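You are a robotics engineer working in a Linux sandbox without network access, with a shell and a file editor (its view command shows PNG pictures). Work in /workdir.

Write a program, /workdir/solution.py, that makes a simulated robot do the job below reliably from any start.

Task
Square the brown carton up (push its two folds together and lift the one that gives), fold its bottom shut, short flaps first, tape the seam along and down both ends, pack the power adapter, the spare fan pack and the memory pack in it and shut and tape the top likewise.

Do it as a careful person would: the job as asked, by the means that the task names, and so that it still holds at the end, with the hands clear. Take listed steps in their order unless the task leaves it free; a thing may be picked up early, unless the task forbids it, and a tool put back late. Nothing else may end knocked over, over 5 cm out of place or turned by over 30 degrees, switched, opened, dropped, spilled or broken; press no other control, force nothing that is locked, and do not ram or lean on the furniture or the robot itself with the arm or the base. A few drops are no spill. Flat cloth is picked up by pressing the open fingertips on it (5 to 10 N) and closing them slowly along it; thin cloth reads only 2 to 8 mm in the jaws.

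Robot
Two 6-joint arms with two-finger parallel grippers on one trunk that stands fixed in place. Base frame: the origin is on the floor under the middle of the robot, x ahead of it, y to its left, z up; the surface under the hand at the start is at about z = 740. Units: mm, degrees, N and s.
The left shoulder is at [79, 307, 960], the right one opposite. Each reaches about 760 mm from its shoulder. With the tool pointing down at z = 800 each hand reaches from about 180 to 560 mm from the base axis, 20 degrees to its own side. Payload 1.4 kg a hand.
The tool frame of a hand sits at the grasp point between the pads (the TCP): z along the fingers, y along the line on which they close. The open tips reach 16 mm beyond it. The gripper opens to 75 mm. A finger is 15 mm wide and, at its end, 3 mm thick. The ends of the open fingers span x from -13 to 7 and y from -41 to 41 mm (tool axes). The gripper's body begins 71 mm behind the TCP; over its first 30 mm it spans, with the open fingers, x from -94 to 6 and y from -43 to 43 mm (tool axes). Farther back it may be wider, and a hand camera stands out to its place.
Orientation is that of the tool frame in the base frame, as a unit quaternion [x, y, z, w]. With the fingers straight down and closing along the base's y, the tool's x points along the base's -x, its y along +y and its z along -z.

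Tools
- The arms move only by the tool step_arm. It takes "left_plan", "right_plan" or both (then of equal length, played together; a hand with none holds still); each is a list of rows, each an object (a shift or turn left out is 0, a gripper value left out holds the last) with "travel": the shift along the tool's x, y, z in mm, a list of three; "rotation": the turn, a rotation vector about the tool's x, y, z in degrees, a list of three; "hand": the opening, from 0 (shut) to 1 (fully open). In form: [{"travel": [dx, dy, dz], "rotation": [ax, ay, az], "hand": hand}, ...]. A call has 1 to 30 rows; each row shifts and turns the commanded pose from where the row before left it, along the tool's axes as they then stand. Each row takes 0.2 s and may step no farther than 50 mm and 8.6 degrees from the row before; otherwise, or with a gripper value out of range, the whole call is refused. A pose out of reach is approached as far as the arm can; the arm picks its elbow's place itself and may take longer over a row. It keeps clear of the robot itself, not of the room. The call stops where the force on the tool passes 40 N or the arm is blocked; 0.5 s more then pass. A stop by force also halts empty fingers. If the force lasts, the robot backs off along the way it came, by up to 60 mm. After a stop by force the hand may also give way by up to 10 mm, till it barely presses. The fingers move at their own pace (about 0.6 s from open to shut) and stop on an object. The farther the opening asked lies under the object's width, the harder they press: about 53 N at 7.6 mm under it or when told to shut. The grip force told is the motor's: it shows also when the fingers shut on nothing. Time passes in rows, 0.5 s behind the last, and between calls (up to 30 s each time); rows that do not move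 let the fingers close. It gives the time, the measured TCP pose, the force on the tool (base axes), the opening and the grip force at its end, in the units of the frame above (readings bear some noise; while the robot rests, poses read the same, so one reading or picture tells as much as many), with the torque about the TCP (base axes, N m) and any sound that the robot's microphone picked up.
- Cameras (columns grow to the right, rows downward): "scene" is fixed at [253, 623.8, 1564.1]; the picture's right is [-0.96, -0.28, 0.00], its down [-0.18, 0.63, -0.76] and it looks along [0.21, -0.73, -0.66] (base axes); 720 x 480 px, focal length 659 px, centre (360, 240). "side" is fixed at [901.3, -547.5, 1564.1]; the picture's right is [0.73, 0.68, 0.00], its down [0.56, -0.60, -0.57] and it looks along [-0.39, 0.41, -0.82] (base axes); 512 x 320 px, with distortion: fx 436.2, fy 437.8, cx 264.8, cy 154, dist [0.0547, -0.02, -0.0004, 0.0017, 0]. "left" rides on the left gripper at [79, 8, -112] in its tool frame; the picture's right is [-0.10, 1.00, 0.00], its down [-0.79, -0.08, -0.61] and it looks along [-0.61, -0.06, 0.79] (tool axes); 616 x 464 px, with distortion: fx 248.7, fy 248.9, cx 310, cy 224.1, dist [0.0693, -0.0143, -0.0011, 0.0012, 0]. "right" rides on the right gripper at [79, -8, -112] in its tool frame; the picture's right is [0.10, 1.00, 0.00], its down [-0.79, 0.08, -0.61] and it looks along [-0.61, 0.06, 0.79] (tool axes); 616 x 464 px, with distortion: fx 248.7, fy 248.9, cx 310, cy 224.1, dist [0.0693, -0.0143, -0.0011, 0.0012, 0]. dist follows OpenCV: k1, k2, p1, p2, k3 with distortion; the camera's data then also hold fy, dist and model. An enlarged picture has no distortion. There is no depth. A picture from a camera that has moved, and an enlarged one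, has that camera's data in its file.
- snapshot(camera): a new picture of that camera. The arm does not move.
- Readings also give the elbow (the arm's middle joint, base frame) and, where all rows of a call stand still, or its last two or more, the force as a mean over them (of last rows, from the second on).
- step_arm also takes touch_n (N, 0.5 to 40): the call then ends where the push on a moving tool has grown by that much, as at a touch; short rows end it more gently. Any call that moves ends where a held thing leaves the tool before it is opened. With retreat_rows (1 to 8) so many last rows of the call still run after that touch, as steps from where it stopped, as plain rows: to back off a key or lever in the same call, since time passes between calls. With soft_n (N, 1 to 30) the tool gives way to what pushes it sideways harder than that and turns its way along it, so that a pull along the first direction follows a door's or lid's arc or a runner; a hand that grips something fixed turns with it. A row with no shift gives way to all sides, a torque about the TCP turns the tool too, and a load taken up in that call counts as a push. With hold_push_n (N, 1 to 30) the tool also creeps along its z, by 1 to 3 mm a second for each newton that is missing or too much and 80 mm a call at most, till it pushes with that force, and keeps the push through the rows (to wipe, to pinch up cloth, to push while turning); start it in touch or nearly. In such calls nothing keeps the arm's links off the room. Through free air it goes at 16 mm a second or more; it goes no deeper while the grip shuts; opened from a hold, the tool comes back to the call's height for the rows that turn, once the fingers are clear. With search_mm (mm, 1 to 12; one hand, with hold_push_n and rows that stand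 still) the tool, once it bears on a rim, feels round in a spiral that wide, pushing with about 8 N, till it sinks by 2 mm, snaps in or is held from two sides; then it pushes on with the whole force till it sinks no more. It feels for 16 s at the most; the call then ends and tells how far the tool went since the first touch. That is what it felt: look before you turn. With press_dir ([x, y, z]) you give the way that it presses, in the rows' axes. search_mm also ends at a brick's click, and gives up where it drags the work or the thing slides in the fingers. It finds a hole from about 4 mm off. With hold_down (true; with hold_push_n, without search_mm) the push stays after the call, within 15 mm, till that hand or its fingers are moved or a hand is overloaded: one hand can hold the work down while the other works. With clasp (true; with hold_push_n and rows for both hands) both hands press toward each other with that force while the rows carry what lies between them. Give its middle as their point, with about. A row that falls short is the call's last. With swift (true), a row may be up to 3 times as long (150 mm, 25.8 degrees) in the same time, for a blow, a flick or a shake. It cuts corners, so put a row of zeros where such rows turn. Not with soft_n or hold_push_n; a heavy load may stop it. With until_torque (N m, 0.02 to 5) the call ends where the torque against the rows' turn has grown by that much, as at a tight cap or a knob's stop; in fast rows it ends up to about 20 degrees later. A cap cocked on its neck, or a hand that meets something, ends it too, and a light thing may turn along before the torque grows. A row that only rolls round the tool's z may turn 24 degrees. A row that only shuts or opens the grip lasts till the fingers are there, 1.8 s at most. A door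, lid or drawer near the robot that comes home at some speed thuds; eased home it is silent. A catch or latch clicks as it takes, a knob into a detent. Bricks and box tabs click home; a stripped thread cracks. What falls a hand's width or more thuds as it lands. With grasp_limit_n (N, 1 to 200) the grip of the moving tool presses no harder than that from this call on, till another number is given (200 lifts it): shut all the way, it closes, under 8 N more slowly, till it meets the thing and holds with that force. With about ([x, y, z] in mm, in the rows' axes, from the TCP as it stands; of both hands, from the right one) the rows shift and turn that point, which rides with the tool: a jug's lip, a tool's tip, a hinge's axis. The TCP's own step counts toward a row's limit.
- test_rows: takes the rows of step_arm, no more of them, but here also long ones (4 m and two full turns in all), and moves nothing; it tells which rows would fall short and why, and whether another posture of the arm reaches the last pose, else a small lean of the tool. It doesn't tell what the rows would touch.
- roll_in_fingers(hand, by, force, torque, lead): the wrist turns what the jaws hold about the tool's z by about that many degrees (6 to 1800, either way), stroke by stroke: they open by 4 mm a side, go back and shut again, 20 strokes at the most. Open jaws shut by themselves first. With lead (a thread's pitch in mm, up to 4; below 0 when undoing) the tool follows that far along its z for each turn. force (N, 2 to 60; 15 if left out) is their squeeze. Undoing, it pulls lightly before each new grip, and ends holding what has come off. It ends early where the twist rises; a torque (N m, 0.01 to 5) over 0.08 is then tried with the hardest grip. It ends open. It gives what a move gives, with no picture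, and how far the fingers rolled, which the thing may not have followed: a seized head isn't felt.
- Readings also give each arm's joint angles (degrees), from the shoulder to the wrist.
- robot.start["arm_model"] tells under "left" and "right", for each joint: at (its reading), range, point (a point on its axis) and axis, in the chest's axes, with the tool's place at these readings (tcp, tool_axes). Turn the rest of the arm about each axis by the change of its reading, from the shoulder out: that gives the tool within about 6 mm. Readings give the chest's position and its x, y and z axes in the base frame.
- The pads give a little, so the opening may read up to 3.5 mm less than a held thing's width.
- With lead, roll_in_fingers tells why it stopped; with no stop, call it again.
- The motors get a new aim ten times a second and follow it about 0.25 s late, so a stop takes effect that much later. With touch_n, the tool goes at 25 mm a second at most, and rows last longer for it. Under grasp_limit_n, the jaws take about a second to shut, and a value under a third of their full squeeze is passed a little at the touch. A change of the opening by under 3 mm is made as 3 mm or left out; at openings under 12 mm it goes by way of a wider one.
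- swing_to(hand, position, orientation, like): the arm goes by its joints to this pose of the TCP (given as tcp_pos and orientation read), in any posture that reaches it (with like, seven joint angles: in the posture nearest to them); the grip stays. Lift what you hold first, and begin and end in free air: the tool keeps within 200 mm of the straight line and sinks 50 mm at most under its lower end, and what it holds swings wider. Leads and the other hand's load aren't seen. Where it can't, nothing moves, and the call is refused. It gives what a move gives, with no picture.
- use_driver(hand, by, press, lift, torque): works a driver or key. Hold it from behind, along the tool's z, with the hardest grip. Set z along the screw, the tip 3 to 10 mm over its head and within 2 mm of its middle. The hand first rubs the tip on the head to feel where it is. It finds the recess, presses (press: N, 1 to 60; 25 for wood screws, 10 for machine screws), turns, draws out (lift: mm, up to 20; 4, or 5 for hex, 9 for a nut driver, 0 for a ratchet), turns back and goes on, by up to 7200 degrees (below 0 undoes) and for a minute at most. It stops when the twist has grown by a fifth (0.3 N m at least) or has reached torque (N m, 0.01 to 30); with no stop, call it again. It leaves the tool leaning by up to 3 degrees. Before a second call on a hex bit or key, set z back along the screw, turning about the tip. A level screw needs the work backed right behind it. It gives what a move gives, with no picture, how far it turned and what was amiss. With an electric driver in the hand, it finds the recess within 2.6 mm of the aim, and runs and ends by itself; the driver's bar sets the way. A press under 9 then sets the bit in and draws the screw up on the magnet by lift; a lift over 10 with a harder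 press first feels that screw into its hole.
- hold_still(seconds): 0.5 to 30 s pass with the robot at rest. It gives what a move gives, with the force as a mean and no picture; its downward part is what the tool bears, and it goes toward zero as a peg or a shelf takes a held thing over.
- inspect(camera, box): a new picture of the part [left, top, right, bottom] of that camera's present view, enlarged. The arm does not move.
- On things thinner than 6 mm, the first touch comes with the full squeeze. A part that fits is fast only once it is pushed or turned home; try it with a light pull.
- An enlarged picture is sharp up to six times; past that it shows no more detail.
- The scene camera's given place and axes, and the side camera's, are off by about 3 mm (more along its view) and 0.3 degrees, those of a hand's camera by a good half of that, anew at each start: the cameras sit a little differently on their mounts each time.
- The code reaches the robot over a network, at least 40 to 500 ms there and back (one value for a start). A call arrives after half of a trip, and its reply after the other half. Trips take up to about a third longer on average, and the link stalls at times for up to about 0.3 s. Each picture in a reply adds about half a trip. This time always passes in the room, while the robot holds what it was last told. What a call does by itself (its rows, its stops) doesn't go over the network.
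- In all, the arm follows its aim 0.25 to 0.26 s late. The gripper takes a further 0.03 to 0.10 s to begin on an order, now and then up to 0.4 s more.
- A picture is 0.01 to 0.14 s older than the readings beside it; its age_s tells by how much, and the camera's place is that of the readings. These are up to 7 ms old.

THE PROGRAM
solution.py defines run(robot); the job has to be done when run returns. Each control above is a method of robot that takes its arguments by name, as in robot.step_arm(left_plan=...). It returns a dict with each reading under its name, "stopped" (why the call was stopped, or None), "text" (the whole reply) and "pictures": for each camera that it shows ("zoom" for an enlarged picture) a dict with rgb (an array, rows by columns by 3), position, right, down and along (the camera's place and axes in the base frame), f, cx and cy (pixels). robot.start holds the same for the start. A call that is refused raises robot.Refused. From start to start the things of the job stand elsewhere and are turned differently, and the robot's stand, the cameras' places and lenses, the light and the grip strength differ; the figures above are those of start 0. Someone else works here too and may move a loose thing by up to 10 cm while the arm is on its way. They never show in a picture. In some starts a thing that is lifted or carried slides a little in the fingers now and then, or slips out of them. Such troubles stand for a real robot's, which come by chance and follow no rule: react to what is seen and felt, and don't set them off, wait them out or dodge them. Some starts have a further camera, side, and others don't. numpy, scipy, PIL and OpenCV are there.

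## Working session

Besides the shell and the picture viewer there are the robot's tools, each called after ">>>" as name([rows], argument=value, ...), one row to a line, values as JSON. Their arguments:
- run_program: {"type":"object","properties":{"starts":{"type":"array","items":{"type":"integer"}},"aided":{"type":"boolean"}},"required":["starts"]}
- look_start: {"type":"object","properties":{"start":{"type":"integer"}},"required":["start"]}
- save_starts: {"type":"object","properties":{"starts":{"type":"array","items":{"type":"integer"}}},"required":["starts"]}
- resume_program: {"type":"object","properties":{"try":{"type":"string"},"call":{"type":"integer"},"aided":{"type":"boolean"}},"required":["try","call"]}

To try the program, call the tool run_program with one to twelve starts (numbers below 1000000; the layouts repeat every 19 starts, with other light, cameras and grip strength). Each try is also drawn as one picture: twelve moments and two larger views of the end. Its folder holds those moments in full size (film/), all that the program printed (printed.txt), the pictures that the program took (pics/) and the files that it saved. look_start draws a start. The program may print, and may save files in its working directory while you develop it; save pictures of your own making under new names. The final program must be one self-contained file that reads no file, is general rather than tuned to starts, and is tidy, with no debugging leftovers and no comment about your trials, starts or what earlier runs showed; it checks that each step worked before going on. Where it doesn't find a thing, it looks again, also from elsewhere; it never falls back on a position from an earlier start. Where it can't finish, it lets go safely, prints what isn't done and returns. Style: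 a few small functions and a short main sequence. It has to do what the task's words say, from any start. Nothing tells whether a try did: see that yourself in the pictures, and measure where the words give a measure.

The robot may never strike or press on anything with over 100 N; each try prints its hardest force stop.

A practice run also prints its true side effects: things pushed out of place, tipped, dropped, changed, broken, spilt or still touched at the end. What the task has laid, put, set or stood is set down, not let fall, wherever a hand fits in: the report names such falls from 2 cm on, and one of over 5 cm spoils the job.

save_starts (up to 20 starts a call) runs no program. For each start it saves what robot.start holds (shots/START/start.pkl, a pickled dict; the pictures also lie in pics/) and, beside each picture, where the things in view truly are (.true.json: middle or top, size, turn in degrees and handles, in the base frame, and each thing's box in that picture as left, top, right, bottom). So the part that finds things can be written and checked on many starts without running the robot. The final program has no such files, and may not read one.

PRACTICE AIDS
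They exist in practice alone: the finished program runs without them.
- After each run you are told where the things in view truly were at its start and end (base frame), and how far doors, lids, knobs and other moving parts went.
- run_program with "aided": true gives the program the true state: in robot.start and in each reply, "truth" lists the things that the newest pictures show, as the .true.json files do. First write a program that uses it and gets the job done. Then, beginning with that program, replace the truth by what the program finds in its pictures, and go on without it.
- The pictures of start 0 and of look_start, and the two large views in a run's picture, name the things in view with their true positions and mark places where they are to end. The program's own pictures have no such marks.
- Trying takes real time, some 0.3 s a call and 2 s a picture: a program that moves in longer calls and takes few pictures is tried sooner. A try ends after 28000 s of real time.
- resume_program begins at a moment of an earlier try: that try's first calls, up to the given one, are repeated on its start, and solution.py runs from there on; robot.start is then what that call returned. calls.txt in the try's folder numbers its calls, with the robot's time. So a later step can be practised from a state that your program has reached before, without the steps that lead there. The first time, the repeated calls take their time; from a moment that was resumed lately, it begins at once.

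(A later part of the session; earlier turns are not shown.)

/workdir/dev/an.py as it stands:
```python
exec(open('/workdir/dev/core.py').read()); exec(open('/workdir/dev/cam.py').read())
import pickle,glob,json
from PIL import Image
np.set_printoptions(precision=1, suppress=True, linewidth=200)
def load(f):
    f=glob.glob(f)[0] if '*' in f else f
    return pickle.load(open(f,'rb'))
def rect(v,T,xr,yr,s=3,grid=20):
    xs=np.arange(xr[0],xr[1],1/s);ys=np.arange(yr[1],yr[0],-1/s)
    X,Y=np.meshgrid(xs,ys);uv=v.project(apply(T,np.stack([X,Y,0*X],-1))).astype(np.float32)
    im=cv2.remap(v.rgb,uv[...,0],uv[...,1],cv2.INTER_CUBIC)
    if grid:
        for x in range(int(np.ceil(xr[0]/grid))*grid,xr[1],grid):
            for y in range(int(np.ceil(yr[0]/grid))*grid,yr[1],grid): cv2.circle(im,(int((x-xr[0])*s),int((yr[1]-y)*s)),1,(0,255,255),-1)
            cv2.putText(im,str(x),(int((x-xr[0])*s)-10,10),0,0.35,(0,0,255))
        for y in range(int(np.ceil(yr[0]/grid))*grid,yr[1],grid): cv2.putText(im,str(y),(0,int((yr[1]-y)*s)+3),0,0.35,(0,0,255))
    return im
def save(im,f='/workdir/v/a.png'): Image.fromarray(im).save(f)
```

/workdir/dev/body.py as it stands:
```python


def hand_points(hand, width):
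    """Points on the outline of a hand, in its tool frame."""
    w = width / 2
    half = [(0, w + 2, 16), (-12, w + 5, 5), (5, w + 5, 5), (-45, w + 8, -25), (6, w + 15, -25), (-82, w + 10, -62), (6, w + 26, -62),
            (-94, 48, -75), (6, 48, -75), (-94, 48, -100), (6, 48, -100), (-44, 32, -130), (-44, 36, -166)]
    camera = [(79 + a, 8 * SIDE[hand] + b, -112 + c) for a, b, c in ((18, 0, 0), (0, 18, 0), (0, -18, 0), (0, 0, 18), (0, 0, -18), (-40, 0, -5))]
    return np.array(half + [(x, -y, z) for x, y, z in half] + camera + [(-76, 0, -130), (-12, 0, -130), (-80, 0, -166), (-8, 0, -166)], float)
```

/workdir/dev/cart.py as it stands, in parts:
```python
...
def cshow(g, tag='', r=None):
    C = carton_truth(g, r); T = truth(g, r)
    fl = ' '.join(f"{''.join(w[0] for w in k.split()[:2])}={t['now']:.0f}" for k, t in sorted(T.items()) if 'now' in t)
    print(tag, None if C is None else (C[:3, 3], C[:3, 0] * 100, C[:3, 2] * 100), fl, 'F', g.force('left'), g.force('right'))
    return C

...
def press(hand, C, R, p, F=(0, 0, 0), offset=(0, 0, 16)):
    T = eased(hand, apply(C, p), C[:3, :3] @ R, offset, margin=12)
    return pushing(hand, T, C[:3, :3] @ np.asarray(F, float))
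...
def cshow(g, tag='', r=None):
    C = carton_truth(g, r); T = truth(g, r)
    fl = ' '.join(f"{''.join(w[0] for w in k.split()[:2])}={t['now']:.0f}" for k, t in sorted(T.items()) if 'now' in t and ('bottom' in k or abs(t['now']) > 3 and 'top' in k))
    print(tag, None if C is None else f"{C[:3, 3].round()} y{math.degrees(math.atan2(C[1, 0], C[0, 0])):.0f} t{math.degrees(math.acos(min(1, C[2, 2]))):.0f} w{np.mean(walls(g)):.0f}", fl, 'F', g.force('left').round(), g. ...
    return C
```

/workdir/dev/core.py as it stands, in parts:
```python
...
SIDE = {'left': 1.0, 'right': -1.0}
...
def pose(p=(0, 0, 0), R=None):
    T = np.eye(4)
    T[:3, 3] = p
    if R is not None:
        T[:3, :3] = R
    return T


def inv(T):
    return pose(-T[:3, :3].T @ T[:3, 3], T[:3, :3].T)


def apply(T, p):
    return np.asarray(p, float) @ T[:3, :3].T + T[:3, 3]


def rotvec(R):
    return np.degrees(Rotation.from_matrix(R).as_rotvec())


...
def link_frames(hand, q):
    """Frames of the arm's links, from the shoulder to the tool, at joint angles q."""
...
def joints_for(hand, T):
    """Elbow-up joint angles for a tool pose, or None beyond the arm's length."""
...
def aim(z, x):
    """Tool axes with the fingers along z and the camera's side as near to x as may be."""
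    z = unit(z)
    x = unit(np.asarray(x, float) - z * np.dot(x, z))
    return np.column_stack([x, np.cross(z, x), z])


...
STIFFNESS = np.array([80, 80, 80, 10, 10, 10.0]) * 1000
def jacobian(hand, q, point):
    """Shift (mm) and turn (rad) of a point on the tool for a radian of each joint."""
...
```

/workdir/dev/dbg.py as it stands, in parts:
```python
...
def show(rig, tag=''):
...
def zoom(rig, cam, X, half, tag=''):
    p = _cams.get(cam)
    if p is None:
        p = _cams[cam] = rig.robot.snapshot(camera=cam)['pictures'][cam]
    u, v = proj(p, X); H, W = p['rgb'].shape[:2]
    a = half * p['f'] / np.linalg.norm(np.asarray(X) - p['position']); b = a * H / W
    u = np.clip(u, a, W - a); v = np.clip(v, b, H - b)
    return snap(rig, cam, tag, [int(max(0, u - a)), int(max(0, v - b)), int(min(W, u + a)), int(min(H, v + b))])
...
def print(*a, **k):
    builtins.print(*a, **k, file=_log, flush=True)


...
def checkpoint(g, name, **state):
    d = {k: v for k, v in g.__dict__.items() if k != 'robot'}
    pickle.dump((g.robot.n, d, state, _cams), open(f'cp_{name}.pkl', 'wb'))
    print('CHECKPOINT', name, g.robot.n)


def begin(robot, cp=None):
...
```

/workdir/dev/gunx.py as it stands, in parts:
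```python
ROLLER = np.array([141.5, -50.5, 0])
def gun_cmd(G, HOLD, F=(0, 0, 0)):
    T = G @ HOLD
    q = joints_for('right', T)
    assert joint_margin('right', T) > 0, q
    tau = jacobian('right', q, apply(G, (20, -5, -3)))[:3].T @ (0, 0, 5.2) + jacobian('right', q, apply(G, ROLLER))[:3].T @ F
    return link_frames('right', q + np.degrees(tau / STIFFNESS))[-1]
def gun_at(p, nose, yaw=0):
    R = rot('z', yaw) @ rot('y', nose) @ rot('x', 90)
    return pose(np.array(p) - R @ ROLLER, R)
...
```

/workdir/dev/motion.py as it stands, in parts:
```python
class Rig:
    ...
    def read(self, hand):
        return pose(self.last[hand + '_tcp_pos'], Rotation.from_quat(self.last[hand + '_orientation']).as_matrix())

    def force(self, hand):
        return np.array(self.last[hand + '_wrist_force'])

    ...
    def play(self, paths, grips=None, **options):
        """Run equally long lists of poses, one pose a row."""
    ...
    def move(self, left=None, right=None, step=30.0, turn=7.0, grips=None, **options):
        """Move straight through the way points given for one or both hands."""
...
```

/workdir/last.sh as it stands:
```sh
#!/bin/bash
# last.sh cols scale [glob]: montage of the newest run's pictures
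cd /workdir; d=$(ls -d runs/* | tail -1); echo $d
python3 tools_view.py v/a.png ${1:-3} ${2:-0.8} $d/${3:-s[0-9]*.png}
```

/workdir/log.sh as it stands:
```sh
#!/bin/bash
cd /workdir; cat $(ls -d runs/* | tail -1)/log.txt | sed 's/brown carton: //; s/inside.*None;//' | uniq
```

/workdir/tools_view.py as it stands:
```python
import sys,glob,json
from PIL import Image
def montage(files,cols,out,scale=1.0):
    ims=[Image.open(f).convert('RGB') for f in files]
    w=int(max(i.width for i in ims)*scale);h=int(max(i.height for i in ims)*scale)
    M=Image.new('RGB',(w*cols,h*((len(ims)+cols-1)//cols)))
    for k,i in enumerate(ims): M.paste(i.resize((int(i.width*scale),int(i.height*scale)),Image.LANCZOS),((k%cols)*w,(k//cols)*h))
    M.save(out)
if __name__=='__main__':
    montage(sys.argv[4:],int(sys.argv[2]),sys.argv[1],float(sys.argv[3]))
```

```bash
cd /workdir; ./log.sh
```

```text
 [ 401. -151.  869.] y128 t0 w90 bb=75 fb=79 lb=90 rb=89 F [1. 0. 4.] [-1. -0. -3.]
inc (4,) True dt 2.3 moved 20 cmd 59 lag 42 [ 401. -151.  869.] y128 t0 w90 bb=79 fb=83 lb=90 rb=89 F [ 2. -2.  7.] [-0.  0. -4.]
inc (7,) True dt 1.4 moved 7 cmd 22 lag 56 [ 400. -149.  872.] y128 t1 w90 bb=85 fb=87 lb=90 rb=90 F [ 2. -1.  8.] [-1. -1. -3.]
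stopped stopped in row 3 (left hand): the arm was blocked (hand on something outside); the commanded pose is now the measured one
inc (10,) False dt 1.9 moved 22 cmd 21 lag 98 [ 403. -154.  869.] y128 t0 w90 bb=71 fb=75 lb=90 rb=89 F [-0.  0.  4.] [-0. -1. -4.]
reset (3,) True dt 1.1 moved 17 cmd 49 lag 34 [ 403. -154.  870.] y128 t0 w90 bb=78 fb=81 lb=90 rb=89 F [ 0. -1.  5.] [-0. -0. -4.]
stopped stopped in row 3 (left hand): the arm was blocked (hand on something outside); the commanded pose is now the measured one
fast (17,) False dt 2.0 moved 6 cmd 97 lag 134 [ 403. -154.  869.] y128 t0 w90 bb=79 fb=81 lb=90 rb=89 F [-0.  1.  4.] [ 0. -0. -4.]
reset (3,) True dt 1.1 moved 3 cmd 37 lag 36 [ 403. -154.  869.] y128 t0 w90 bb=78 fb=80 lb=90 rb=89 F [ 2. -2.  6.] [ 1. -0. -4.]
stopped stopped in row 9 (left hand): the arm was blocked (hand on something outside); the commanded pose is now the measured one
over (19, 17) False dt 3.0 moved 5 cmd 97 lag 135 [ 403. -155.  869.] y128 t0 w90 bb=80 fb=82 lb=90 rb=89 F [0. 1. 4.] [ 0. -1. -4.]
reset (3,) True dt 1.1 moved 5 cmd 38 lag 36 [ 403. -155.  869.] y128 t0 w90 bb=78 fb=80 lb=90 rb=89 F [ 0. -1.  6.] [ 1. -0. -4.]
stopped stopped in row 10 (left hand): the arm was blocked (hand on something outside); the commanded pose is now the measured one
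still (17, 17, 17, 17) False dt 3.2 moved 6 cmd 97 lag 136 [ 403. -155.  869.] y127 t0 w89 bb=80 fb=82 lb=90 rb=89 F [ 0. -0.  5.] [ 0. -0. -3.]
reset (3,) True dt 1.1 moved 6 cmd 39 lag 35 [ 403. -154.  869.] y127 t0 w89 bb=79 fb=81 lb=90 rb=89 F [ 2. -2.  6.] [ 0.  0. -4.]
 [ 403. -154.  869.] y127 t0 w89 bb=90 fb=90 lb=90 rb=90 F [-1.  2. 12.] [ 1. -0. -3.]
 t=325.9 | l [366.8 -98.  927.8] err [ 14.2 -14.9  16.8] [-6.  -5.3  0.1] F [-1.2  2.5 12.5] w 40.6 | r [ 510.7 -326.4  994.2] err [-0.1 -0.1 -0.1] [0. 0. 0.] F [ 0.6 -0.4 -3.4] w 21.8 ['stops so far: 6']
stopped stopped in row 10 (left hand): the arm was blocked (hand on something outside); the commanded pose is now the measured one
 [ 403. -154.  869.] y127 t0 w89 bb=72 fb=73 lb=90 rb=89 F [-1. -1.  3.] [ 0. -0. -3.]
 t=329.1 | l [ 386.7 -124.3  945.5] err [0. 0. 0.] [0. 0. 0.] F [-1.1 -0.7  2.8] w 41.0 | r [ 507.  -331.2  979.3] err [0. 0. 0.] [0. 0. 0.] F [ 0.4 -0.3 -3.3] w 21.8 ['stops so far: 7', 'stopped in row 10 (left hand): the arm was blocked (hand on something outside); the commanded pose is now the measured one']
```

```bash
cd /workdir/dev; cat >> gunx.py <<'EOF'
def rol(g, C, H, p, nose, F=(0, 0, 0)):
    return gun_cmd(C @ gun_at(p, nose, 180), H, C[:3, :3] @ np.array(F, float))
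def tshow(g, C, H, tag):
    G = inv(C) @ g.read('right') @ inv(H)
    cshow(g, f'{tag} roller {apply(G, ROLLER)} nose {math.degrees(math.atan2(-G[2, 0], G[2, 1])):.0f} ax {G[:3, 2] * 57.3} Fc {C[:3, :3].T @ g.force("right") + (0, 0, 5.2)}')
    x = [l for l in g.last['text'].split('\n') if not l.startswith(('time', 'left_', 'right_', 'chest', 'left j', 'right j', 'taken', 'stops so'))]
    if x: print('     ', x)
EOF
cat > e26.py <<'EOF'
def run(robot):
    try: go(robot)
    except SystemExit: print('ABORT')
def go(robot):
    g, s = begin(robot, ('042', 'held')); H = s['H']
    C = cshow(g)
    RL = aim((-1, 0, -1.2), (0, 0, -1)); O = (0, 0, 16)
    g.move(left=press('left', C, RL, (70, -4, 52), (0, 0, -5), O), right=rol(g, C, H, (-150, 0, 5), 96), step=10)
    d = g.read('left')[:3, :3].T @ (0, 0, -1)
    g.play({'left': [g.cmd['left']] * 15}, hold_push_n=16, press_dir=d.tolist(), hold_down=True); C = cshow(g); show(g)
    checkpoint(g, 'held', H=H, C=C)
    for p, nose, F in (((-130, 0, 5), 96, (0, 0, 0)), ((-125, 0, 5), 96, (4, 0, 0)), ((-125, 0, 5), 96, (7, 0, 0)), ((-125, 0, 25), 96, (7, 0, 0)), ((-125, 0, 45), 96, (5, 0, 0)), ((-125, 0, 65), 90, (0, 0, 0)), ((-100, 0, 68), 80, (0, 0, 0)), ((-100, 0, 59), 75, (0, 0, -8)), ((-50, 0, 59), 65, (0, 0, -8))):
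        g.move(right=rol(g, C, H, p, nose, F), step=5, turn=3); tshow(g, C, H, p)
        if p[2] in (45, 68) or p[0] == -50: zoom(g, 'scene', apply(C, (-100, 0, 40)), 130); zoom(g, 'side', apply(C, (-100, 0, 40)), 130)
    checkpoint(g, 'mid', H=H, C=C)
EOF
./mk.sh core.py motion.py dbg.py body.py cart.py gunx.py plan.py e26.py; python3 dry.py 042 held
```

```text
dry ok
```

>>> resume_program(try="042_start15", call=125, aided=true)

```text
start 15: the program ran to its end; ended at 338 s after 17 calls; force stops 0; side effects: parcel back bottom is still touched; parcel front bottom is still touched; pk gun is still touched; picture: runs/044_start15/film.png
truly, at the start (base frame, mm): brown carton middle [375.0, -129.0, 750.0], turned -90.0 degrees; power adapter middle [526.0, 106.0, 763.0], turned -71.0 degrees; brown carton inside top [335.0, -129.0, 826.0], turned -90.0 degrees; spare fan pack middle [302.0, 67.0, 761.0], turned -155.0 degrees; memory pack middle [420.0, 240.0, 757.0], turned -104.0 degrees; brown carton back wall middle [375.0, -279.0, 759.0], turned to 178.0 degrees (shut 90.0, open 0.0); grey work board middle [405.0, -204.0, 744.0], turned -90.0 degrees; brown carton back bottom flap middle [292.0, -279.0, 759.0], turned to 0.0 degrees (shut 90.0, open 0.0); brown carton right wall middle [375.0, -314.0, 752.0], turned to 2.0 degrees (shut 90.0, open 0.0); brown carton back top flap middle [459.0, -278.0, 759.0], turned to 0.0 degrees (shut 90.0, open 0.0); brown carton right bottom flap middle [296.0, -314.0, 752.0], turned to -0.0 degrees (shut 90.0, open 0.0); brown carton left wall middle [375.0, -94.0, 756.0], turned to 2.0 degrees (shut 90.0, open 0.0); brown carton front bottom flap middle [291.0, -129.0, 750.0],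 turned to 0.0 degrees (shut 90.0, open 0.0); brown carton right top flap middle [455.0, -313.0, 752.0], turned to -0.0 degrees (shut 90.0, open 0.0); brown carton front top flap middle [459.0, -128.0, 750.0], turned to 0.0 degrees (shut 90.0, open 0.0); brown carton left bottom flap middle [295.0, -94.0, 756.0], turned to 0.0 degrees (shut 90.0, open 0.0)
truly, at the end (base frame, mm): brown carton middle [340.0, -197.0, 869.0], turned -52.0 degrees; power adapter middle [526.0, 106.0, 763.0], turned -71.0 degrees; brown carton inside top [400.0, -150.0, 909.0], turned -52.0 degrees; spare fan pack middle [300.0, 85.0, 761.0], turned -158.0 degrees; memory pack middle [420.0, 242.0, 757.0], turned -103.0 degrees; brown carton left bottom flap middle [355.0, -92.0, 911.0], turned to 90.4 degrees (shut 90.0, open 0.0); brown carton front bottom flap middle [370.0, -174.0, 915.0], turned to 90.3 degrees (shut 90.0, open 0.0); brown carton back bottom flap middle [431.0, -127.0, 915.0], turned to 90.3 degrees (shut 90.0, open 0.0); red tape gun middle [424.0, -184.0, 1077.0], turned -45.0 degrees; brown carton left wall middle [332.0, -62.0, 869.0], turned to 89.6 degrees (shut 90.0, open 0.0); brown carton back wall middle [461.0, -103.0, 869.0], turned to 90.4 degrees (shut 90.0, open 0.0); brown carton right bottom flap middle [446.0, -208.0, 911.0], turned to 90.0 degrees (shut 90.0, open 0.0); brown carton left top flap middle [332.0, -63.0, 790.0], turned to 1.0 degrees (shut 90.0, open 0.0); brown carton front top flap middle [341.0, -197.0, 786.0], turned to 1.4 degrees (shut 90.0, open 0.0); brown carton back top flap middle [461.0, -103.0, 786.0], turned to 0.2 degrees (shut 90.0, open 0.0); brown carton right wall middle [470.0, -238.0, 869.0], turned to 89.6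 degrees (shut 90.0, open 0.0)
truly, parts that move: brown carton back wall turns from 90 (shut) to 0 (open) degrees: 178 at the start, 90.4 to 178 on the way, 90.4 at the end; brown carton back bottom flap turns from 90 (shut) to 0 (open) degrees: 0 at the start, 0 to 90.3 on the way, 90.3 at the end; brown carton right wall turns from 90 (shut) to 0 (open) degrees: 2 at the start, 2 to 89.6 on the way, 89.6 at the end; brown carton back top flap turns from 90 (shut) to 0 (open) degrees: 0 at the start, -0.1 to 0.2 on the way, 0.2 at the end; brown carton right bottom flap turns from 90 (shut) to 0 (open) degrees: -0 at the start, -0 to 90 on the way, 90 at the end; brown carton left wall turns from 90 (shut) to 0 (open) degrees: 2 at the start, 2 to 89.6 on the way, 89.6 at the end; brown carton front bottom flap turns from 90 (shut) to 0 (open) degrees: 0 at the start, 0 to 90.3 on the way, 90.3 at the end; brown carton right top flap turns from 90 (shut) to 0 (open) degrees: -0 at the start, -0 to -0 on the way, -0 at the end
```

```bash
cd /workdir; ./log.sh; ./last.sh 2 0.8
```

```text
 [ 401. -151.  869.] y128 t0 w90 bb=75 fb=79 lb=90 rb=89 F [1. 0. 4.] [-1. -0. -3.]
 [ 401. -151.  869.] y128 t0 w90 bb=90 fb=90 lb=90 rb=90 F [ 1. -1. 12.] [ 0. -0. -4.]
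 t=311.1 | l [361.9 -97.5 925.3] err [ 20.9 -29.4  20.5] [-10.3  -8.3   0.5] F [ 1.  -0.6 11.6] w 41.0 | r [ 530.8 -309.9 1088.2] err [ -0.7  -0.  -12.9] [ 0.5  2.  -0.6] F [ 0.  -0.5 -4.3] w 21.8 ['stops so far: 2']
CHECKPOINT held 127
(-130, 0, 5) roller [-145.6  -16.3   25.7] nose 92 ax [-1.5 57.2 -3.7] Fc [-3.4 -2.   2.2] [ 401. -151.  869.] y128 t0 w90 bb=90 fb=90 lb=90 rb=90 F [-0. -0. 13.] [ 4. -1. -3.]
(-125, 0, 5) roller [-124.   -13.4   24. ] nose 95 ax [-2.5 57.2 -3.3] Fc [-4.3 -0.3  2.6] [ 401. -151.  869.] y128 t0 w90 bb=90 fb=90 lb=90 rb=90 F [-0.  0. 14.] [ 3. -3. -3.]
(-125, 0, 5) roller [-120.2  -12.9   23.3] nose 95 ax [-2.3 57.2 -3.2] Fc [-8.8 -1.6  3.2] [ 401. -151.  869.] y128 t0 w90 bb=90 fb=90 lb=90 rb=90 F [-0.  1. 14.] [ 7. -6. -2.]
(-125, 0, 25) roller [-116.4   -7.7   36.8] nose 96 ax [-2.4 57.2 -2.2] Fc [-5.1  0.3  0.3] [ 399. -149.  872.] y128 t1 w90 bb=90 fb=90 lb=90 rb=90 F [ 1. -0. 14.] [ 3. -4. -5.]
(-125, 0, 45) roller [-59.3   2.8  60.9] nose 104 ax [-4.8 57.1 -1.2] Fc [0.1 0.  0.2] [ 401. -150.  869.] y128 t0 w90 bb=90 fb=90 lb=90 rb=90 F [-0. -0. 13.] [-0.  0. -5.]
(-125, 0, 65) roller [-134.3  -13.2   83.6] nose 86 ax [-1.8 57.2 -3.7] Fc [0.4 0.6 0. ] [ 401. -150.  869.] y128 t0 w90 bb=90 fb=90 lb=90 rb=90 F [ 0.  1. 14.] [-1.  0. -5.]
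(-100, 0, 68) roller [-112.4  -16.7   90.2] nose 76 ax [-1.7 57.1 -4.6] Fc [-0.3 -0.5  1.7] [ 401. -150.  869.] y128 t0 w90 bb=90 fb=90 lb=90 rb=90 F [-0.  0. 14.] [ 1.  0. -4.]
(-100, 0, 59) roller [-101.6    2.3   54.8] nose 74 ax [-0.7 57.3 -0.4] Fc [-0.8  0.5  6.6] [ 401. -150.  869.] y128 t0 w90 bb=90 fb=90 lb=90 rb=90 F [ 0.  0. 14.] [ 0. -1.  1.]
      ['heard: rip']
(-50, 0, 59) roller [-66.2   2.8  54.6] nose 61 ax [-0.4 57.3 -0.4] Fc [-0.9  0.   6.9] [ 401. -150.  869.] y128 t0 w90 bb=90 fb=90 lb=90 rb=90 F [ 0.  0. 14.] [ 0. -1.  2.]
      ['heard: rip, rip']
CHECKPOINT mid 142
runs/044_start15
```

View /workdir/v/a.png

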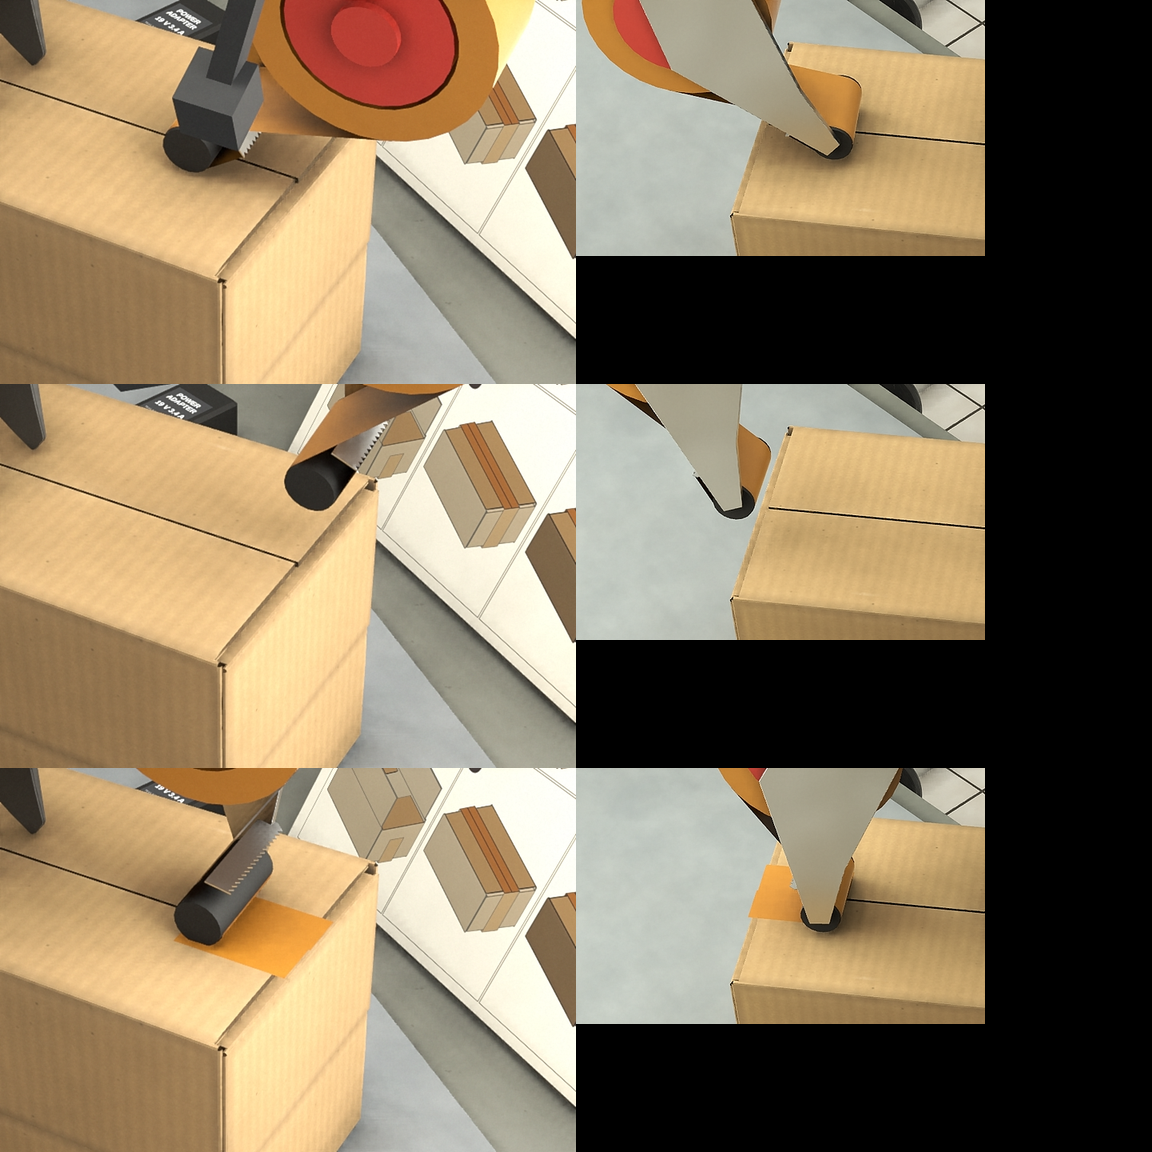

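```bash
cd /workdir/dev; cat > t.py <<'EOF'
exec(open('an.py').read()); exec(open('plan.py').read())
def est(last,h):
    T=pose(last[h+'_tcp_pos'],Rotation.from_quat(last[h+'_orientation']).as_matrix()); q=joints_for(h,T)
    w=np.r_[last[h+'_wrist_force'],1000*np.array(last[h+'_torque'])]
    return T,link_frames(h,q-np.degrees(jacobian(h,q,T[:3,3]).T@w/STIFFNESS))[-1]
for f in sorted(glob.glob('/workdir/runs/*/cp_*.pkl'))[-14:]:
    d=load(f)[1]
    o=f[14:]
    for h in SIDE:
        T,E=est(d['last'],h); C=d['cmd'][h]
        o+=f' | lag {np.linalg.norm(T[:3,3]-C[:3,3]):.0f} est-cmd {E[:3,3]-C[:3,3]} {rotvec(E[:3,:3]@C[:3,:3].T)}'
    print(o)
print(load(f)[1]['last']['text'])
EOF
python3 t.py
```

```text
032_start15/cp_short.pkl | lag 2 est-cmd [ 0.8 -0.4 -0.9] [0.4 0.4 0.7] | lag 5 est-cmd [ 4.1  5.2 -1. ] [ 0.6 -0.6  0.6]
033_start15/cp_creased.pkl | lag 38 est-cmd [ 10.7 -15.5  23.1] [-4.5 -3.3 -0.2] | lag 4 est-cmd [ 5.8  5.2 -1.8] [ 0.7 -0.9  0.4]
037_start15/cp_creased.pkl | lag 2 est-cmd [-3.6  3.3 -8.1] [1.4 1.9 0.9] | lag 11 est-cmd [-9.3 -0.9 -1.4] [-0.5  2.6 -0.1]
037_start15/cp_long-1.pkl | lag 4 est-cmd [ 1.8 -4.4  0.6] [-0.4  0.1 -0.5] | lag 3 est-cmd [-0.2 -0.8 -4.4] [-0.5  0.9 -0.3]
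037_start15/cp_long1.pkl | lag 3 est-cmd [-5.4 -0.9 -4.9] [ 0.7  1.4 -0.7] | lag 4 est-cmd [-3.2  2.1 -3.5] [ 0.2  1.4 -0. ]
038_start15/cp_ready.pkl | lag 131 est-cmd [ 2.3 -0.6  2.3] [ 0.2 -0.9 -0. ] | lag 28 est-cmd [ 2.5 -1.3  8.6] [-1.2 -2.3 -0.4]
039_start15/cp_ready.pkl | lag 0 est-cmd [ -7.5  12.7 -22.7] [3.9 3.  0.6] | lag 50 est-cmd [ -3.2  -2.2 -21.2] [ 0.8  4.7 -1.8]
040_start15/cp_gun.pkl | lag 3 est-cmd [5.7 4.4 2.2] [ 0.6 -0.6  1.4] | lag 28 est-cmd [ 5.2 -6.6 16.2] [-2.1 -4.3 -1.7]
040_start15/cp_ready.pkl | lag 0 est-cmd [ -5.1   4.  -16.4] [ 2.5  1.9 -0.4] | lag 0 est-cmd [ 3.5  4.2 21.6] [-0.5 -4.5  1.6]
041_start15/cp_ready.pkl | lag 0 est-cmd [-1.4  1.9 -7.7] [1.1 0.9 0.1] | lag 0 est-cmd [ 3.7 -0.5 17.3] [-0.8 -3.7  0.5]
042_start15/cp_held.pkl | lag 0 est-cmd [-15.2  10.3 -26.3] [ 4.   4.1 -0.7] | lag 0 est-cmd [ 6.1  0.3 23.5] [-1.3 -5.3  0.9]
042_start15/cp_mid.pkl | lag 4 est-cmd [-12.6  14.8 -23.1] [ 4.7  3.9 -0.2] | lag 45 est-cmd [ 1.8 -4.3 -5.9] [-0.9 -2.4  2.1]
044_start15/cp_held.pkl | lag 41 est-cmd [-21.1  22.4 -53. ] [ 4.5  3.1 -0.2] | lag 13 est-cmd [ 3.3  3.5 19.5] [-1.  -4.8  1.2]
044_start15/cp_mid.pkl | lag 47 est-cmd [-22.   24.8 -67.6] [4.4 3.  0.3] | lag 21 est-cmd [-0.7 -1.3 -1.2] [-1.3 -3.5  1.6]
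time: 336.8
left_tcp_pos: [365.0, -104.2, 924.0]
left_orientation: [0.394, 0.819, -0.182, 0.375]
left_wrist_force: [0.1, 0.1, 13.7]
left_still pressing with: 16
left_torque: [-0.11, -0.05, -0.02]
left_gripper_width: 41.0
left_grip_force: 0.1
left_joint angles: [53.3, 21.7, 0.0, 103.3, 5.7, 91.3, 1.2]
left_elbow: [130.0, 205.9, 1205.0]
right_tcp_pos: [397.2, -155.7, 1111.9]
right_orientation: [-0.394, 0.691, 0.0, 0.606]
right_wrist_force: [0.5, -0.7, 1.7]
right_torque: [-0.17, -0.19, -0.02]
right_gripper_width: 21.8
right_grip_force: 60.2
right_joint angles: [24.5, -28.9, 0.0, 127.8, 6.5, 85.0, -31.1]
right_elbow: [-38.0, -345.2, 1191.0]
right joints allow a turn about the tool's z of: [150.0, -90.0]
chest position: [-0.2, 0.0, 960.0]
chest axes: [[1.0, 0.0, 0.0002], [0.0, 1.0, -0.0001], [-0.0002, 0.0001, 1.0]]
heard: rip, rip
stops so far: 2
```

```bash
cd /workdir/dev; cat >> gunx.py <<'EOF'
def fixcmd(g, H):
    import glob
    B = pickle.load(open(glob.glob('/workdir/runs/042*/cp_held.pkl')[0], 'rb'))[1]['cmd']['right']
    g.cmd['right'] = gun_cmd(B @ inv(H), H) @ inv(B) @ g.cmd['right']
EOF
cat > e27.py <<'EOF'
def run(robot):
    try: go(robot)
    except SystemExit: print('ABORT')
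def go(robot):
    g, s = begin(robot, ('044', 'mid')); H = s['H']; C = s['C']; fixcmd(g, H)
    g.move(right=rol(g, C, H, (-40, 0, 58), 62, (2, 0, -10)), step=5, turn=3); tshow(g, C, H, '')
    g.cmd['left'] = g.read('left'); T = g.cmd['left']
    g.move(left=[pose((0, 0, 60)) @ T], step=15); show(g)
    g.move(left=[pose((-60, 200, 90)) @ T]); show(g); g.cmd['left'] = g.read('left'); tshow(g, C, H, 'free')
    for p, nose, F in (((20, 0, 58), 55, (2, 0, -10)), ((80, 0, 58), 50, (2, 0, -10)), ((108, 0, 58), 46, (2, 0, -5))):
        g.move(right=rol(g, C, H, p, nose, F), step=5, turn=3); tshow(g, C, H, p)
    zoom(g, 'scene', apply(C, (0, 0, 40)), 170); zoom(g, 'side', apply(C, (0, 0, 40)), 170)
    checkpoint(g, 'end', H=H, C=C)
EOF
./mk.sh core.py motion.py dbg.py body.py cart.py gunx.py plan.py e27.py; python3 dry.py 044 mid
```

```text
call 1 arms 17 apart
call 2 arms 2 apart
call 6 arms 10 apart
dry ok
```

>>> resume_program(try="044_start15", call=142, aided=true)

```text
start 15: the program ran to its end; ended at 355 s after 8 calls; force stops 0; side effects: pk gun is still touched; picture: runs/045_start15/film.png
truly, at the start (base frame, mm): brown carton middle [375.0, -129.0, 750.0], turned -90.0 degrees; power adapter middle [526.0, 106.0, 763.0], turned -71.0 degrees; brown carton inside top [335.0, -129.0, 826.0], turned -90.0 degrees; spare fan pack middle [302.0, 67.0, 761.0], turned -155.0 degrees; memory pack middle [420.0, 240.0, 757.0], turned -104.0 degrees; brown carton back wall middle [375.0, -279.0, 759.0], turned to 178.0 degrees (shut 90.0, open 0.0); grey work board middle [405.0, -204.0, 744.0], turned -90.0 degrees; brown carton back bottom flap middle [292.0, -279.0, 759.0], turned to 0.0 degrees (shut 90.0, open 0.0);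 brown carton right wall middle [375.0, -314.0, 752.0], turned to 2.0 degrees (shut 90.0, open 0.0); brown carton back top flap middle [459.0, -278.0, 759.0], turned to 0.0 degrees (shut 90.0, open 0.0); brown carton right bottom flap middle [296.0, -314.0, 752.0], turned to -0.0 degrees (shut 90.0, open 0.0); brown carton left wall middle [375.0, -94.0, 756.0], turned to 2.0 degrees (shut 90.0, open 0.0); brown carton front bottom flap middle [291.0, -129.0, 750.0], turned to 0.0 degrees (shut 90.0, open 0.0); brown carton right top flap middle [455.0, -313.0, 752.0], turned to -0.0 degrees (shut 90.0, open 0.0); brown carton front top flap middle [459.0, -128.0, 750.0], turned to 0.0 degrees (shut 90.0, open 0.0); brown carton left bottom flap middle [295.0, -94.0, 756.0], turned to 0.0 degrees (shut 90.0, open 0.0)
truly, at the end (base frame, mm): brown carton middle [341.0, -196.0, 869.0], turned -52.0 degrees; power adapter middle [526.0, 106.0, 763.0], turned -71.0 degrees; brown carton inside top [401.0, -149.0, 909.0], turned -52.0 degrees; spare fan pack middle [300.0, 85.0, 761.0], turned -158.0 degrees; memory pack middle [420.0, 242.0, 757.0], turned -103.0 degrees; red tape gun middle [294.0, 2.0, 1053.0], turned -47.0 degrees; brown carton left wall middle [332.0, -61.0, 869.0], turned to 89.6 degrees (shut 90.0, open 0.0); brown carton left bottom flap middle [356.0, -91.0, 911.0], turned to 90.2 degrees (shut 90.0, open 0.0); brown carton left top flap middle [333.0, -62.0, 790.0], turned to 1.0 degrees (shut 90.0, open 0.0); brown carton front bottom flap middle [371.0, -173.0, 915.0], turned to 90.3 degrees (shut 90.0, open 0.0); brown carton back bottom flap middle [432.0, -126.0, 915.0], turned to 90.3 degrees (shut 90.0, open 0.0); brown carton back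 wall middle [462.0, -102.0, 869.0], turned to 90.4 degrees (shut 90.0, open 0.0); brown carton back top flap middle [462.0, -103.0, 786.0], turned to 0.9 degrees (shut 90.0, open 0.0); brown carton right bottom flap middle [447.0, -207.0, 911.0], turned to 90.0 degrees (shut 90.0, open 0.0); brown carton front top flap middle [341.0, -196.0, 786.0], turned to 0.5 degrees (shut 90.0, open 0.0); brown carton right wall middle [470.0, -237.0, 869.0], turned to 89.6 degrees (shut 90.0, open 0.0)
truly, parts that move: brown carton back wall turns from 90 (shut) to 0 (open) degrees: 178 at the start, 90.4 to 178 on the way, 90.4 at the end; brown carton back bottom flap turns from 90 (shut) to 0 (open) degrees: 0 at the start, 0 to 90.3 on the way, 90.3 at the end; brown carton right wall turns from 90 (shut) to 0 (open) degrees: 2 at the start, 2 to 89.6 on the way, 89.6 at the end; brown carton back top flap turns from 90 (shut) to 0 (open) degrees: 0 at the start, -0.1 to 0.9 on the way, 0.9 at the end; brown carton right bottom flap turns from 90 (shut) to 0 (open) degrees: -0 at the start, -0 to 90 on the way, 90 at the end; brown carton left wall turns from 90 (shut) to 0 (open) degrees: 2 at the start, 2 to 89.6 on the way, 89.6 at the end; brown carton front bottom flap turns from 90 (shut) to 0 (open) degrees: 0 at the start, 0 to 90.4 on the way, 90.3 at the end; brown carton right top flap turns from 90 (shut) to 0 (open) degrees: -0 at the start, -0 to -0 on the way, -0 at the end
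```

```bash
cd /workdir; ./log.sh; ./last.sh 2 1
```

```text
 roller [-30.   -3.3  53.6] nose 64 ax [-0.3 57.3  0.2] Fc [-1.5  0.9 10.6] [ 401. -150.  869.] y128 t0 w90 bb=90 fb=90 lb=90 rb=90 F [ 1.  0. 15.] [ 0. -2.  5.]
      ['heard: rip, rip']
['left hand out of reach, approached as far as the arm can: row 4 (row 4: the arm would meet the other arm; short by 6.0 mm and 0.0 degrees)']
 t=341.9 | l [355.4 -92.3 927.7] err [ -9.4  11.8 -56.4] [6.  4.8 0. ] F [0.3 0.8 6.8] w 41.0 | r [ 386.6 -128.9 1113.8] err [21.3 -1.8 45.3] [ 1.3 -9.8 -1.5] F [-0.2 -2.2  5.5] w 21.8 ['left hand out of reach, approached as far as the arm can: row 4 (row 4: the arm would meet the other arm; short by 6.0 mm and 0.0 degrees)', 'stops so far: 2']
 t=344.2 | l [286.6 121.3 974.9] err [-18.2  25.4 -39.2] [17.1 12.7 -0.3] F [ 0.6 -1.5 -0.2] w 41.0 | r [ 386.4 -128.  1114.7] err [21.1 -0.9 46.2] [ 2.  -9.7 -1.5] F [-0.8 -1.   6.6] w 21.8 ['stops so far: 2']
free roller [-27.1  -4.8  54. ] nose 65 ax [-0.4 57.3 -0.1] Fc [-0.3  1.2 11.8] [ 402. -149.  869.] y128 t0 w90 bb=90 fb=90 lb=90 rb=90 F [ 1. -2. -0.] [-1. -1.  7.]
(20, 0, 58) roller [ 39.6 -10.5  55.9] nose 59 ax [-1.  57.3 -1. ] Fc [-2.9 -0.4  8.9] [ 402. -149.  869.] y128 t0 w90 bb=90 fb=90 lb=90 rb=90 F [ 1.  0. -0.] [ 2. -2.  4.]
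(80, 0, 58) roller [101.6 -13.1  57.8] nose 55 ax [-0.7 57.3 -1.3] Fc [-1.4  0.1 10.2] [ 401. -149.  870.] y128 t0 w90 bb=90 fb=90 lb=90 rb=90 F [ 1. -1.  0.] [ 1. -1.  5.]
      ['heard: snap']
(108, 0, 58) roller [135.6  -9.1  42.7] nose 53 ax [-0.  57.3 -0.4] Fc [-1.8 -0.8  3.7] [ 402. -149.  869.] y128 t0 w90 bb=90 fb=90 lb=90 rb=90 F [-0.  0. -1.] [ 2. -1. -2.]
CHECKPOINT end 150
runs/045_start15
```

View /workdir/v/a.png

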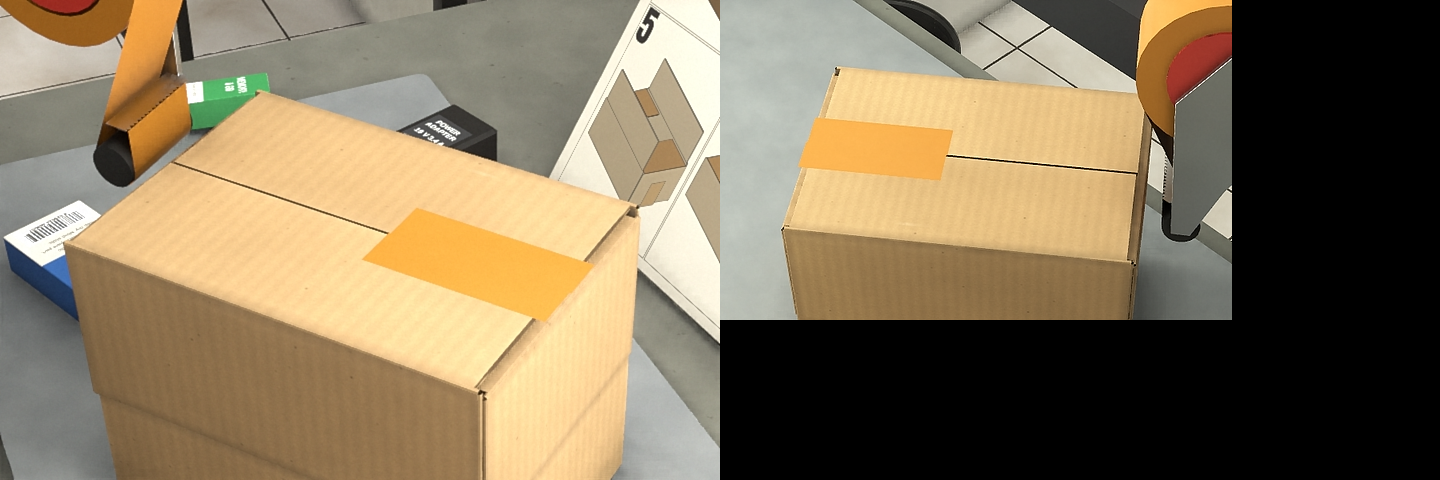

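```bash
cd /workdir/dev; cat > e27.py <<'EOF'
def run(robot):
    try: go(robot)
    except SystemExit: print('ABORT')
def go(robot):
    g, s = begin(robot, ('044', 'mid')); H = s['H']; C = s['C']; fixcmd(g, H)
    g.move(right=rol(g, C, H, (-65, 0, 58), 62, (0, 0, -10)), step=5, turn=3); tshow(g, C, H, '')
    g.cmd['left'] = T = g.read('left')
    g.move(left=[pose((-30, 50, 90)) @ T, pose((-60, 200, 140)) @ T]); show(g); g.cmd['left'] = g.read('left'); tshow(g, C, H, 'free')
    checkpoint(g, 'alone', H=H, C=C)
    for x in range(-45, 76, 20):
        g.move(right=rol(g, C, H, (x, 3, 58), 62, (0, 0, -10)), step=5, turn=3); tshow(g, C, H, x)
        zoom(g, 'scene', apply(C, (x - 20, 0, 60)), 100)
    checkpoint(g, 'end', H=H, C=C)
EOF
./mk.sh core.py motion.py dbg.py body.py cart.py gunx.py plan.py e27.py; python3 dry.py 044 mid
```

```text
dry ok
```

>>> resume_program(try="044_start15", call=142, aided=true)

```text
start 15: the program ran to its end; ended at 356 s after 16 calls; force stops 0; side effects: pk gun is still touched; picture: runs/046_start15/film.png
truly, at the start (base frame, mm): brown carton middle [375.0, -129.0, 750.0], turned -90.0 degrees; power adapter middle [526.0, 106.0, 763.0], turned -71.0 degrees; brown carton inside top [335.0, -129.0, 826.0], turned -90.0 degrees; spare fan pack middle [302.0, 67.0, 761.0], turned -155.0 degrees; memory pack middle [420.0, 240.0, 757.0], turned -104.0 degrees; brown carton back wall middle [375.0, -279.0, 759.0], turned to 178.0 degrees (shut 90.0, open 0.0); grey work board middle [405.0, -204.0, 744.0], turned -90.0 degrees; brown carton back bottom flap middle [292.0, -279.0, 759.0], turned to 0.0 degrees (shut 90.0, open 0.0); brown carton right wall middle [375.0, -314.0, 752.0], turned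 to 2.0 degrees (shut 90.0, open 0.0); brown carton back top flap middle [459.0, -278.0, 759.0], turned to 0.0 degrees (shut 90.0, open 0.0); brown carton right bottom flap middle [296.0, -314.0, 752.0], turned to -0.0 degrees (shut 90.0, open 0.0); brown carton left wall middle [375.0, -94.0, 756.0], turned to 2.0 degrees (shut 90.0, open 0.0); brown carton front bottom flap middle [291.0, -129.0, 750.0], turned to 0.0 degrees (shut 90.0, open 0.0); brown carton right top flap middle [455.0, -313.0, 752.0], turned to -0.0 degrees (shut 90.0, open 0.0); brown carton front top flap middle [459.0, -128.0, 750.0], turned to 0.0 degrees (shut 90.0, open 0.0); brown carton left bottom flap middle [295.0, -94.0, 756.0], turned to 0.0 degrees (shut 90.0, open 0.0)
truly, at the end (base frame, mm): brown carton middle [340.0, -197.0, 869.0], turned -52.0 degrees; power adapter middle [526.0, 106.0, 763.0], turned -71.0 degrees; brown carton inside top [401.0, -149.0, 909.0], turned -52.0 degrees; spare fan pack middle [300.0, 85.0, 761.0], turned -158.0 degrees; memory pack middle [420.0, 242.0, 757.0], turned -103.0 degrees; red tape gun middle [343.0, -78.0, 1077.0], turned -50.0 degrees; brown carton left bottom flap middle [355.0, -92.0, 911.0], turned to 90.4 degrees (shut 90.0, open 0.0); brown carton left wall middle [332.0, -61.0, 869.0], turned to 89.6 degrees (shut 90.0, open 0.0); brown carton front bottom flap middle [370.0, -173.0, 915.0], turned to 90.3 degrees (shut 90.0, open 0.0); brown carton back bottom flap middle [432.0, -126.0, 915.0], turned to 90.3 degrees (shut 90.0, open 0.0); brown carton right bottom flap middle [447.0, -207.0, 911.0], turned to 90.0 degrees (shut 90.0, open 0.0); brown carton back wall middle [462.0, -103.0, 869.0], turned to 90.4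 degrees (shut 90.0, open 0.0); brown carton left top flap middle [333.0, -62.0, 790.0], turned to 1.0 degrees (shut 90.0, open 0.0); brown carton right wall middle [470.0, -238.0, 869.0], turned to 89.6 degrees (shut 90.0, open 0.0); brown carton back top flap middle [461.0, -103.0, 786.0], turned to 0.7 degrees (shut 90.0, open 0.0); brown carton front top flap middle [341.0, -196.0, 786.0], turned to 0.8 degrees (shut 90.0, open 0.0)
truly, parts that move: brown carton back wall turns from 90 (shut) to 0 (open) degrees: 178 at the start, 90.4 to 178 on the way, 90.4 at the end; brown carton back bottom flap turns from 90 (shut) to 0 (open) degrees: 0 at the start, 0 to 90.3 on the way, 90.3 at the end; brown carton right wall turns from 90 (shut) to 0 (open) degrees: 2 at the start, 2 to 89.6 on the way, 89.6 at the end; brown carton back top flap turns from 90 (shut) to 0 (open) degrees: 0 at the start, 0 to 0.7 on the way, 0.7 at the end; brown carton right bottom flap turns from 90 (shut) to 0 (open) degrees: -0 at the start, -0 to 90 on the way, 90 at the end; brown carton left wall turns from 90 (shut) to 0 (open) degrees: 2 at the start, 2 to 89.6 on the way, 89.6 at the end; brown carton front bottom flap turns from 90 (shut) to 0 (open) degrees: 0 at the start, 0 to 90.3 on the way, 90.3 at the end; brown carton right top flap turns from 90 (shut) to 0 (open) degrees: -0 at the start, -0 to -0 on the way, -0 at the end
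```

```bash
cd /workdir; ./log.sh; ./last.sh 3 0.6
```

```text
 roller [-66.4   3.7  53.1] nose 62 ax [ 0.9 57.3  0.9] Fc [ 0.1  0.8 10.6] [ 401. -150.  869.] y128 t0 w90 bb=90 fb=90 lb=90 rb=90 F [ 1.  0. 15.] [-1. -0.  5.]
 t=342.5 | l [ 298.7  103.8 1035. ] err [ -6.1   7.9 -29.1] [17.4 13.2 -0.5] F [-0.2  0.5 -0.6] w 41.0 | r [ 402.8 -155.1 1111.6] err [16.5  0.9 42.2] [ 1.2 -9.2 -0.5] F [0.  0.  5.8] w 21.8 ['stops so far: 2']
free roller [-66.4   3.3  53.3] nose 62 ax [ 0.9 57.3  0.8] Fc [ 0.  0. 11.] [ 401. -150.  869.] y128 t0 w90 bb=90 fb=90 lb=90 rb=90 F [-0.  0. -1.] [0. 0. 6.]
CHECKPOINT alone 144
-45 roller [-50.4   4.6  54.1] nose 62 ax [ 0.8 57.3  1.1] Fc [-1.1  0.  10.7] [ 401. -150.  869.] y128 t0 w90 bb=90 fb=90 lb=90 rb=90 F [-0. -1. -1.] [ 1. -1.  6.]
      ['heard: rip']
-25 roller [-31.3   5.   54.4] nose 62 ax [ 1.  57.3  1.2] Fc [-1.6  0.5 10.7] [ 401. -150.  869.] y128 t0 w90 bb=90 fb=90 lb=90 rb=90 F [ 0.  1. -1.] [ 1. -2.  6.]
      ['heard: rip']
-5 roller [-11.8   5.1  55.1] nose 62 ax [ 1.  57.3  1.2] Fc [-1.6 -0.4  9.1] [ 401. -150.  869.] y128 t0 w90 bb=90 fb=90 lb=90 rb=90 F [ 0. -1. -1.] [ 1. -1.  4.]
      ['heard: rip']
15 roller [ 8.5  5.9 55.4] nose 62 ax [ 1.1 57.3  1. ] Fc [-1.7 -0.2  9.8] [ 401. -150.  869.] y128 t0 w90 bb=90 fb=90 lb=90 rb=90 F [-0. -1.  1.] [ 1. -1.  5.]
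      ['heard: rip']
35 roller [28.2  6.6 55.9] nose 62 ax [ 1.3 57.3  1.2] Fc [-1.8 -0.  10.2] [ 401. -150.  869.] y128 t0 w90 bb=90 fb=90 lb=90 rb=90 F [ 0.  0. -0.] [ 1. -1.  5.]
      ['heard: rip']
55 roller [44.6  7.5 56.5] nose 61 ax [ 1.5 57.3  1.3] Fc [-2.4  0.8 10.1] [ 401. -150.  869.] y128 t0 w90 bb=90 fb=90 lb=90 rb=90 F [ 0.  0. -0.] [ 1. -2.  5.]
      ['heard: rip']
75 roller [65.5  7.3 57.1] nose 61 ax [ 1.3 57.3  1.5] Fc [-2.7  0.2  9.1] [ 401. -150.  869.] y128 t0 w90 bb=90 fb=90 lb=90 rb=90 F [-1.  0.  1.] [ 2. -2.  4.]
      ['heard: rip']
CHECKPOINT end 158
runs/046_start15
```

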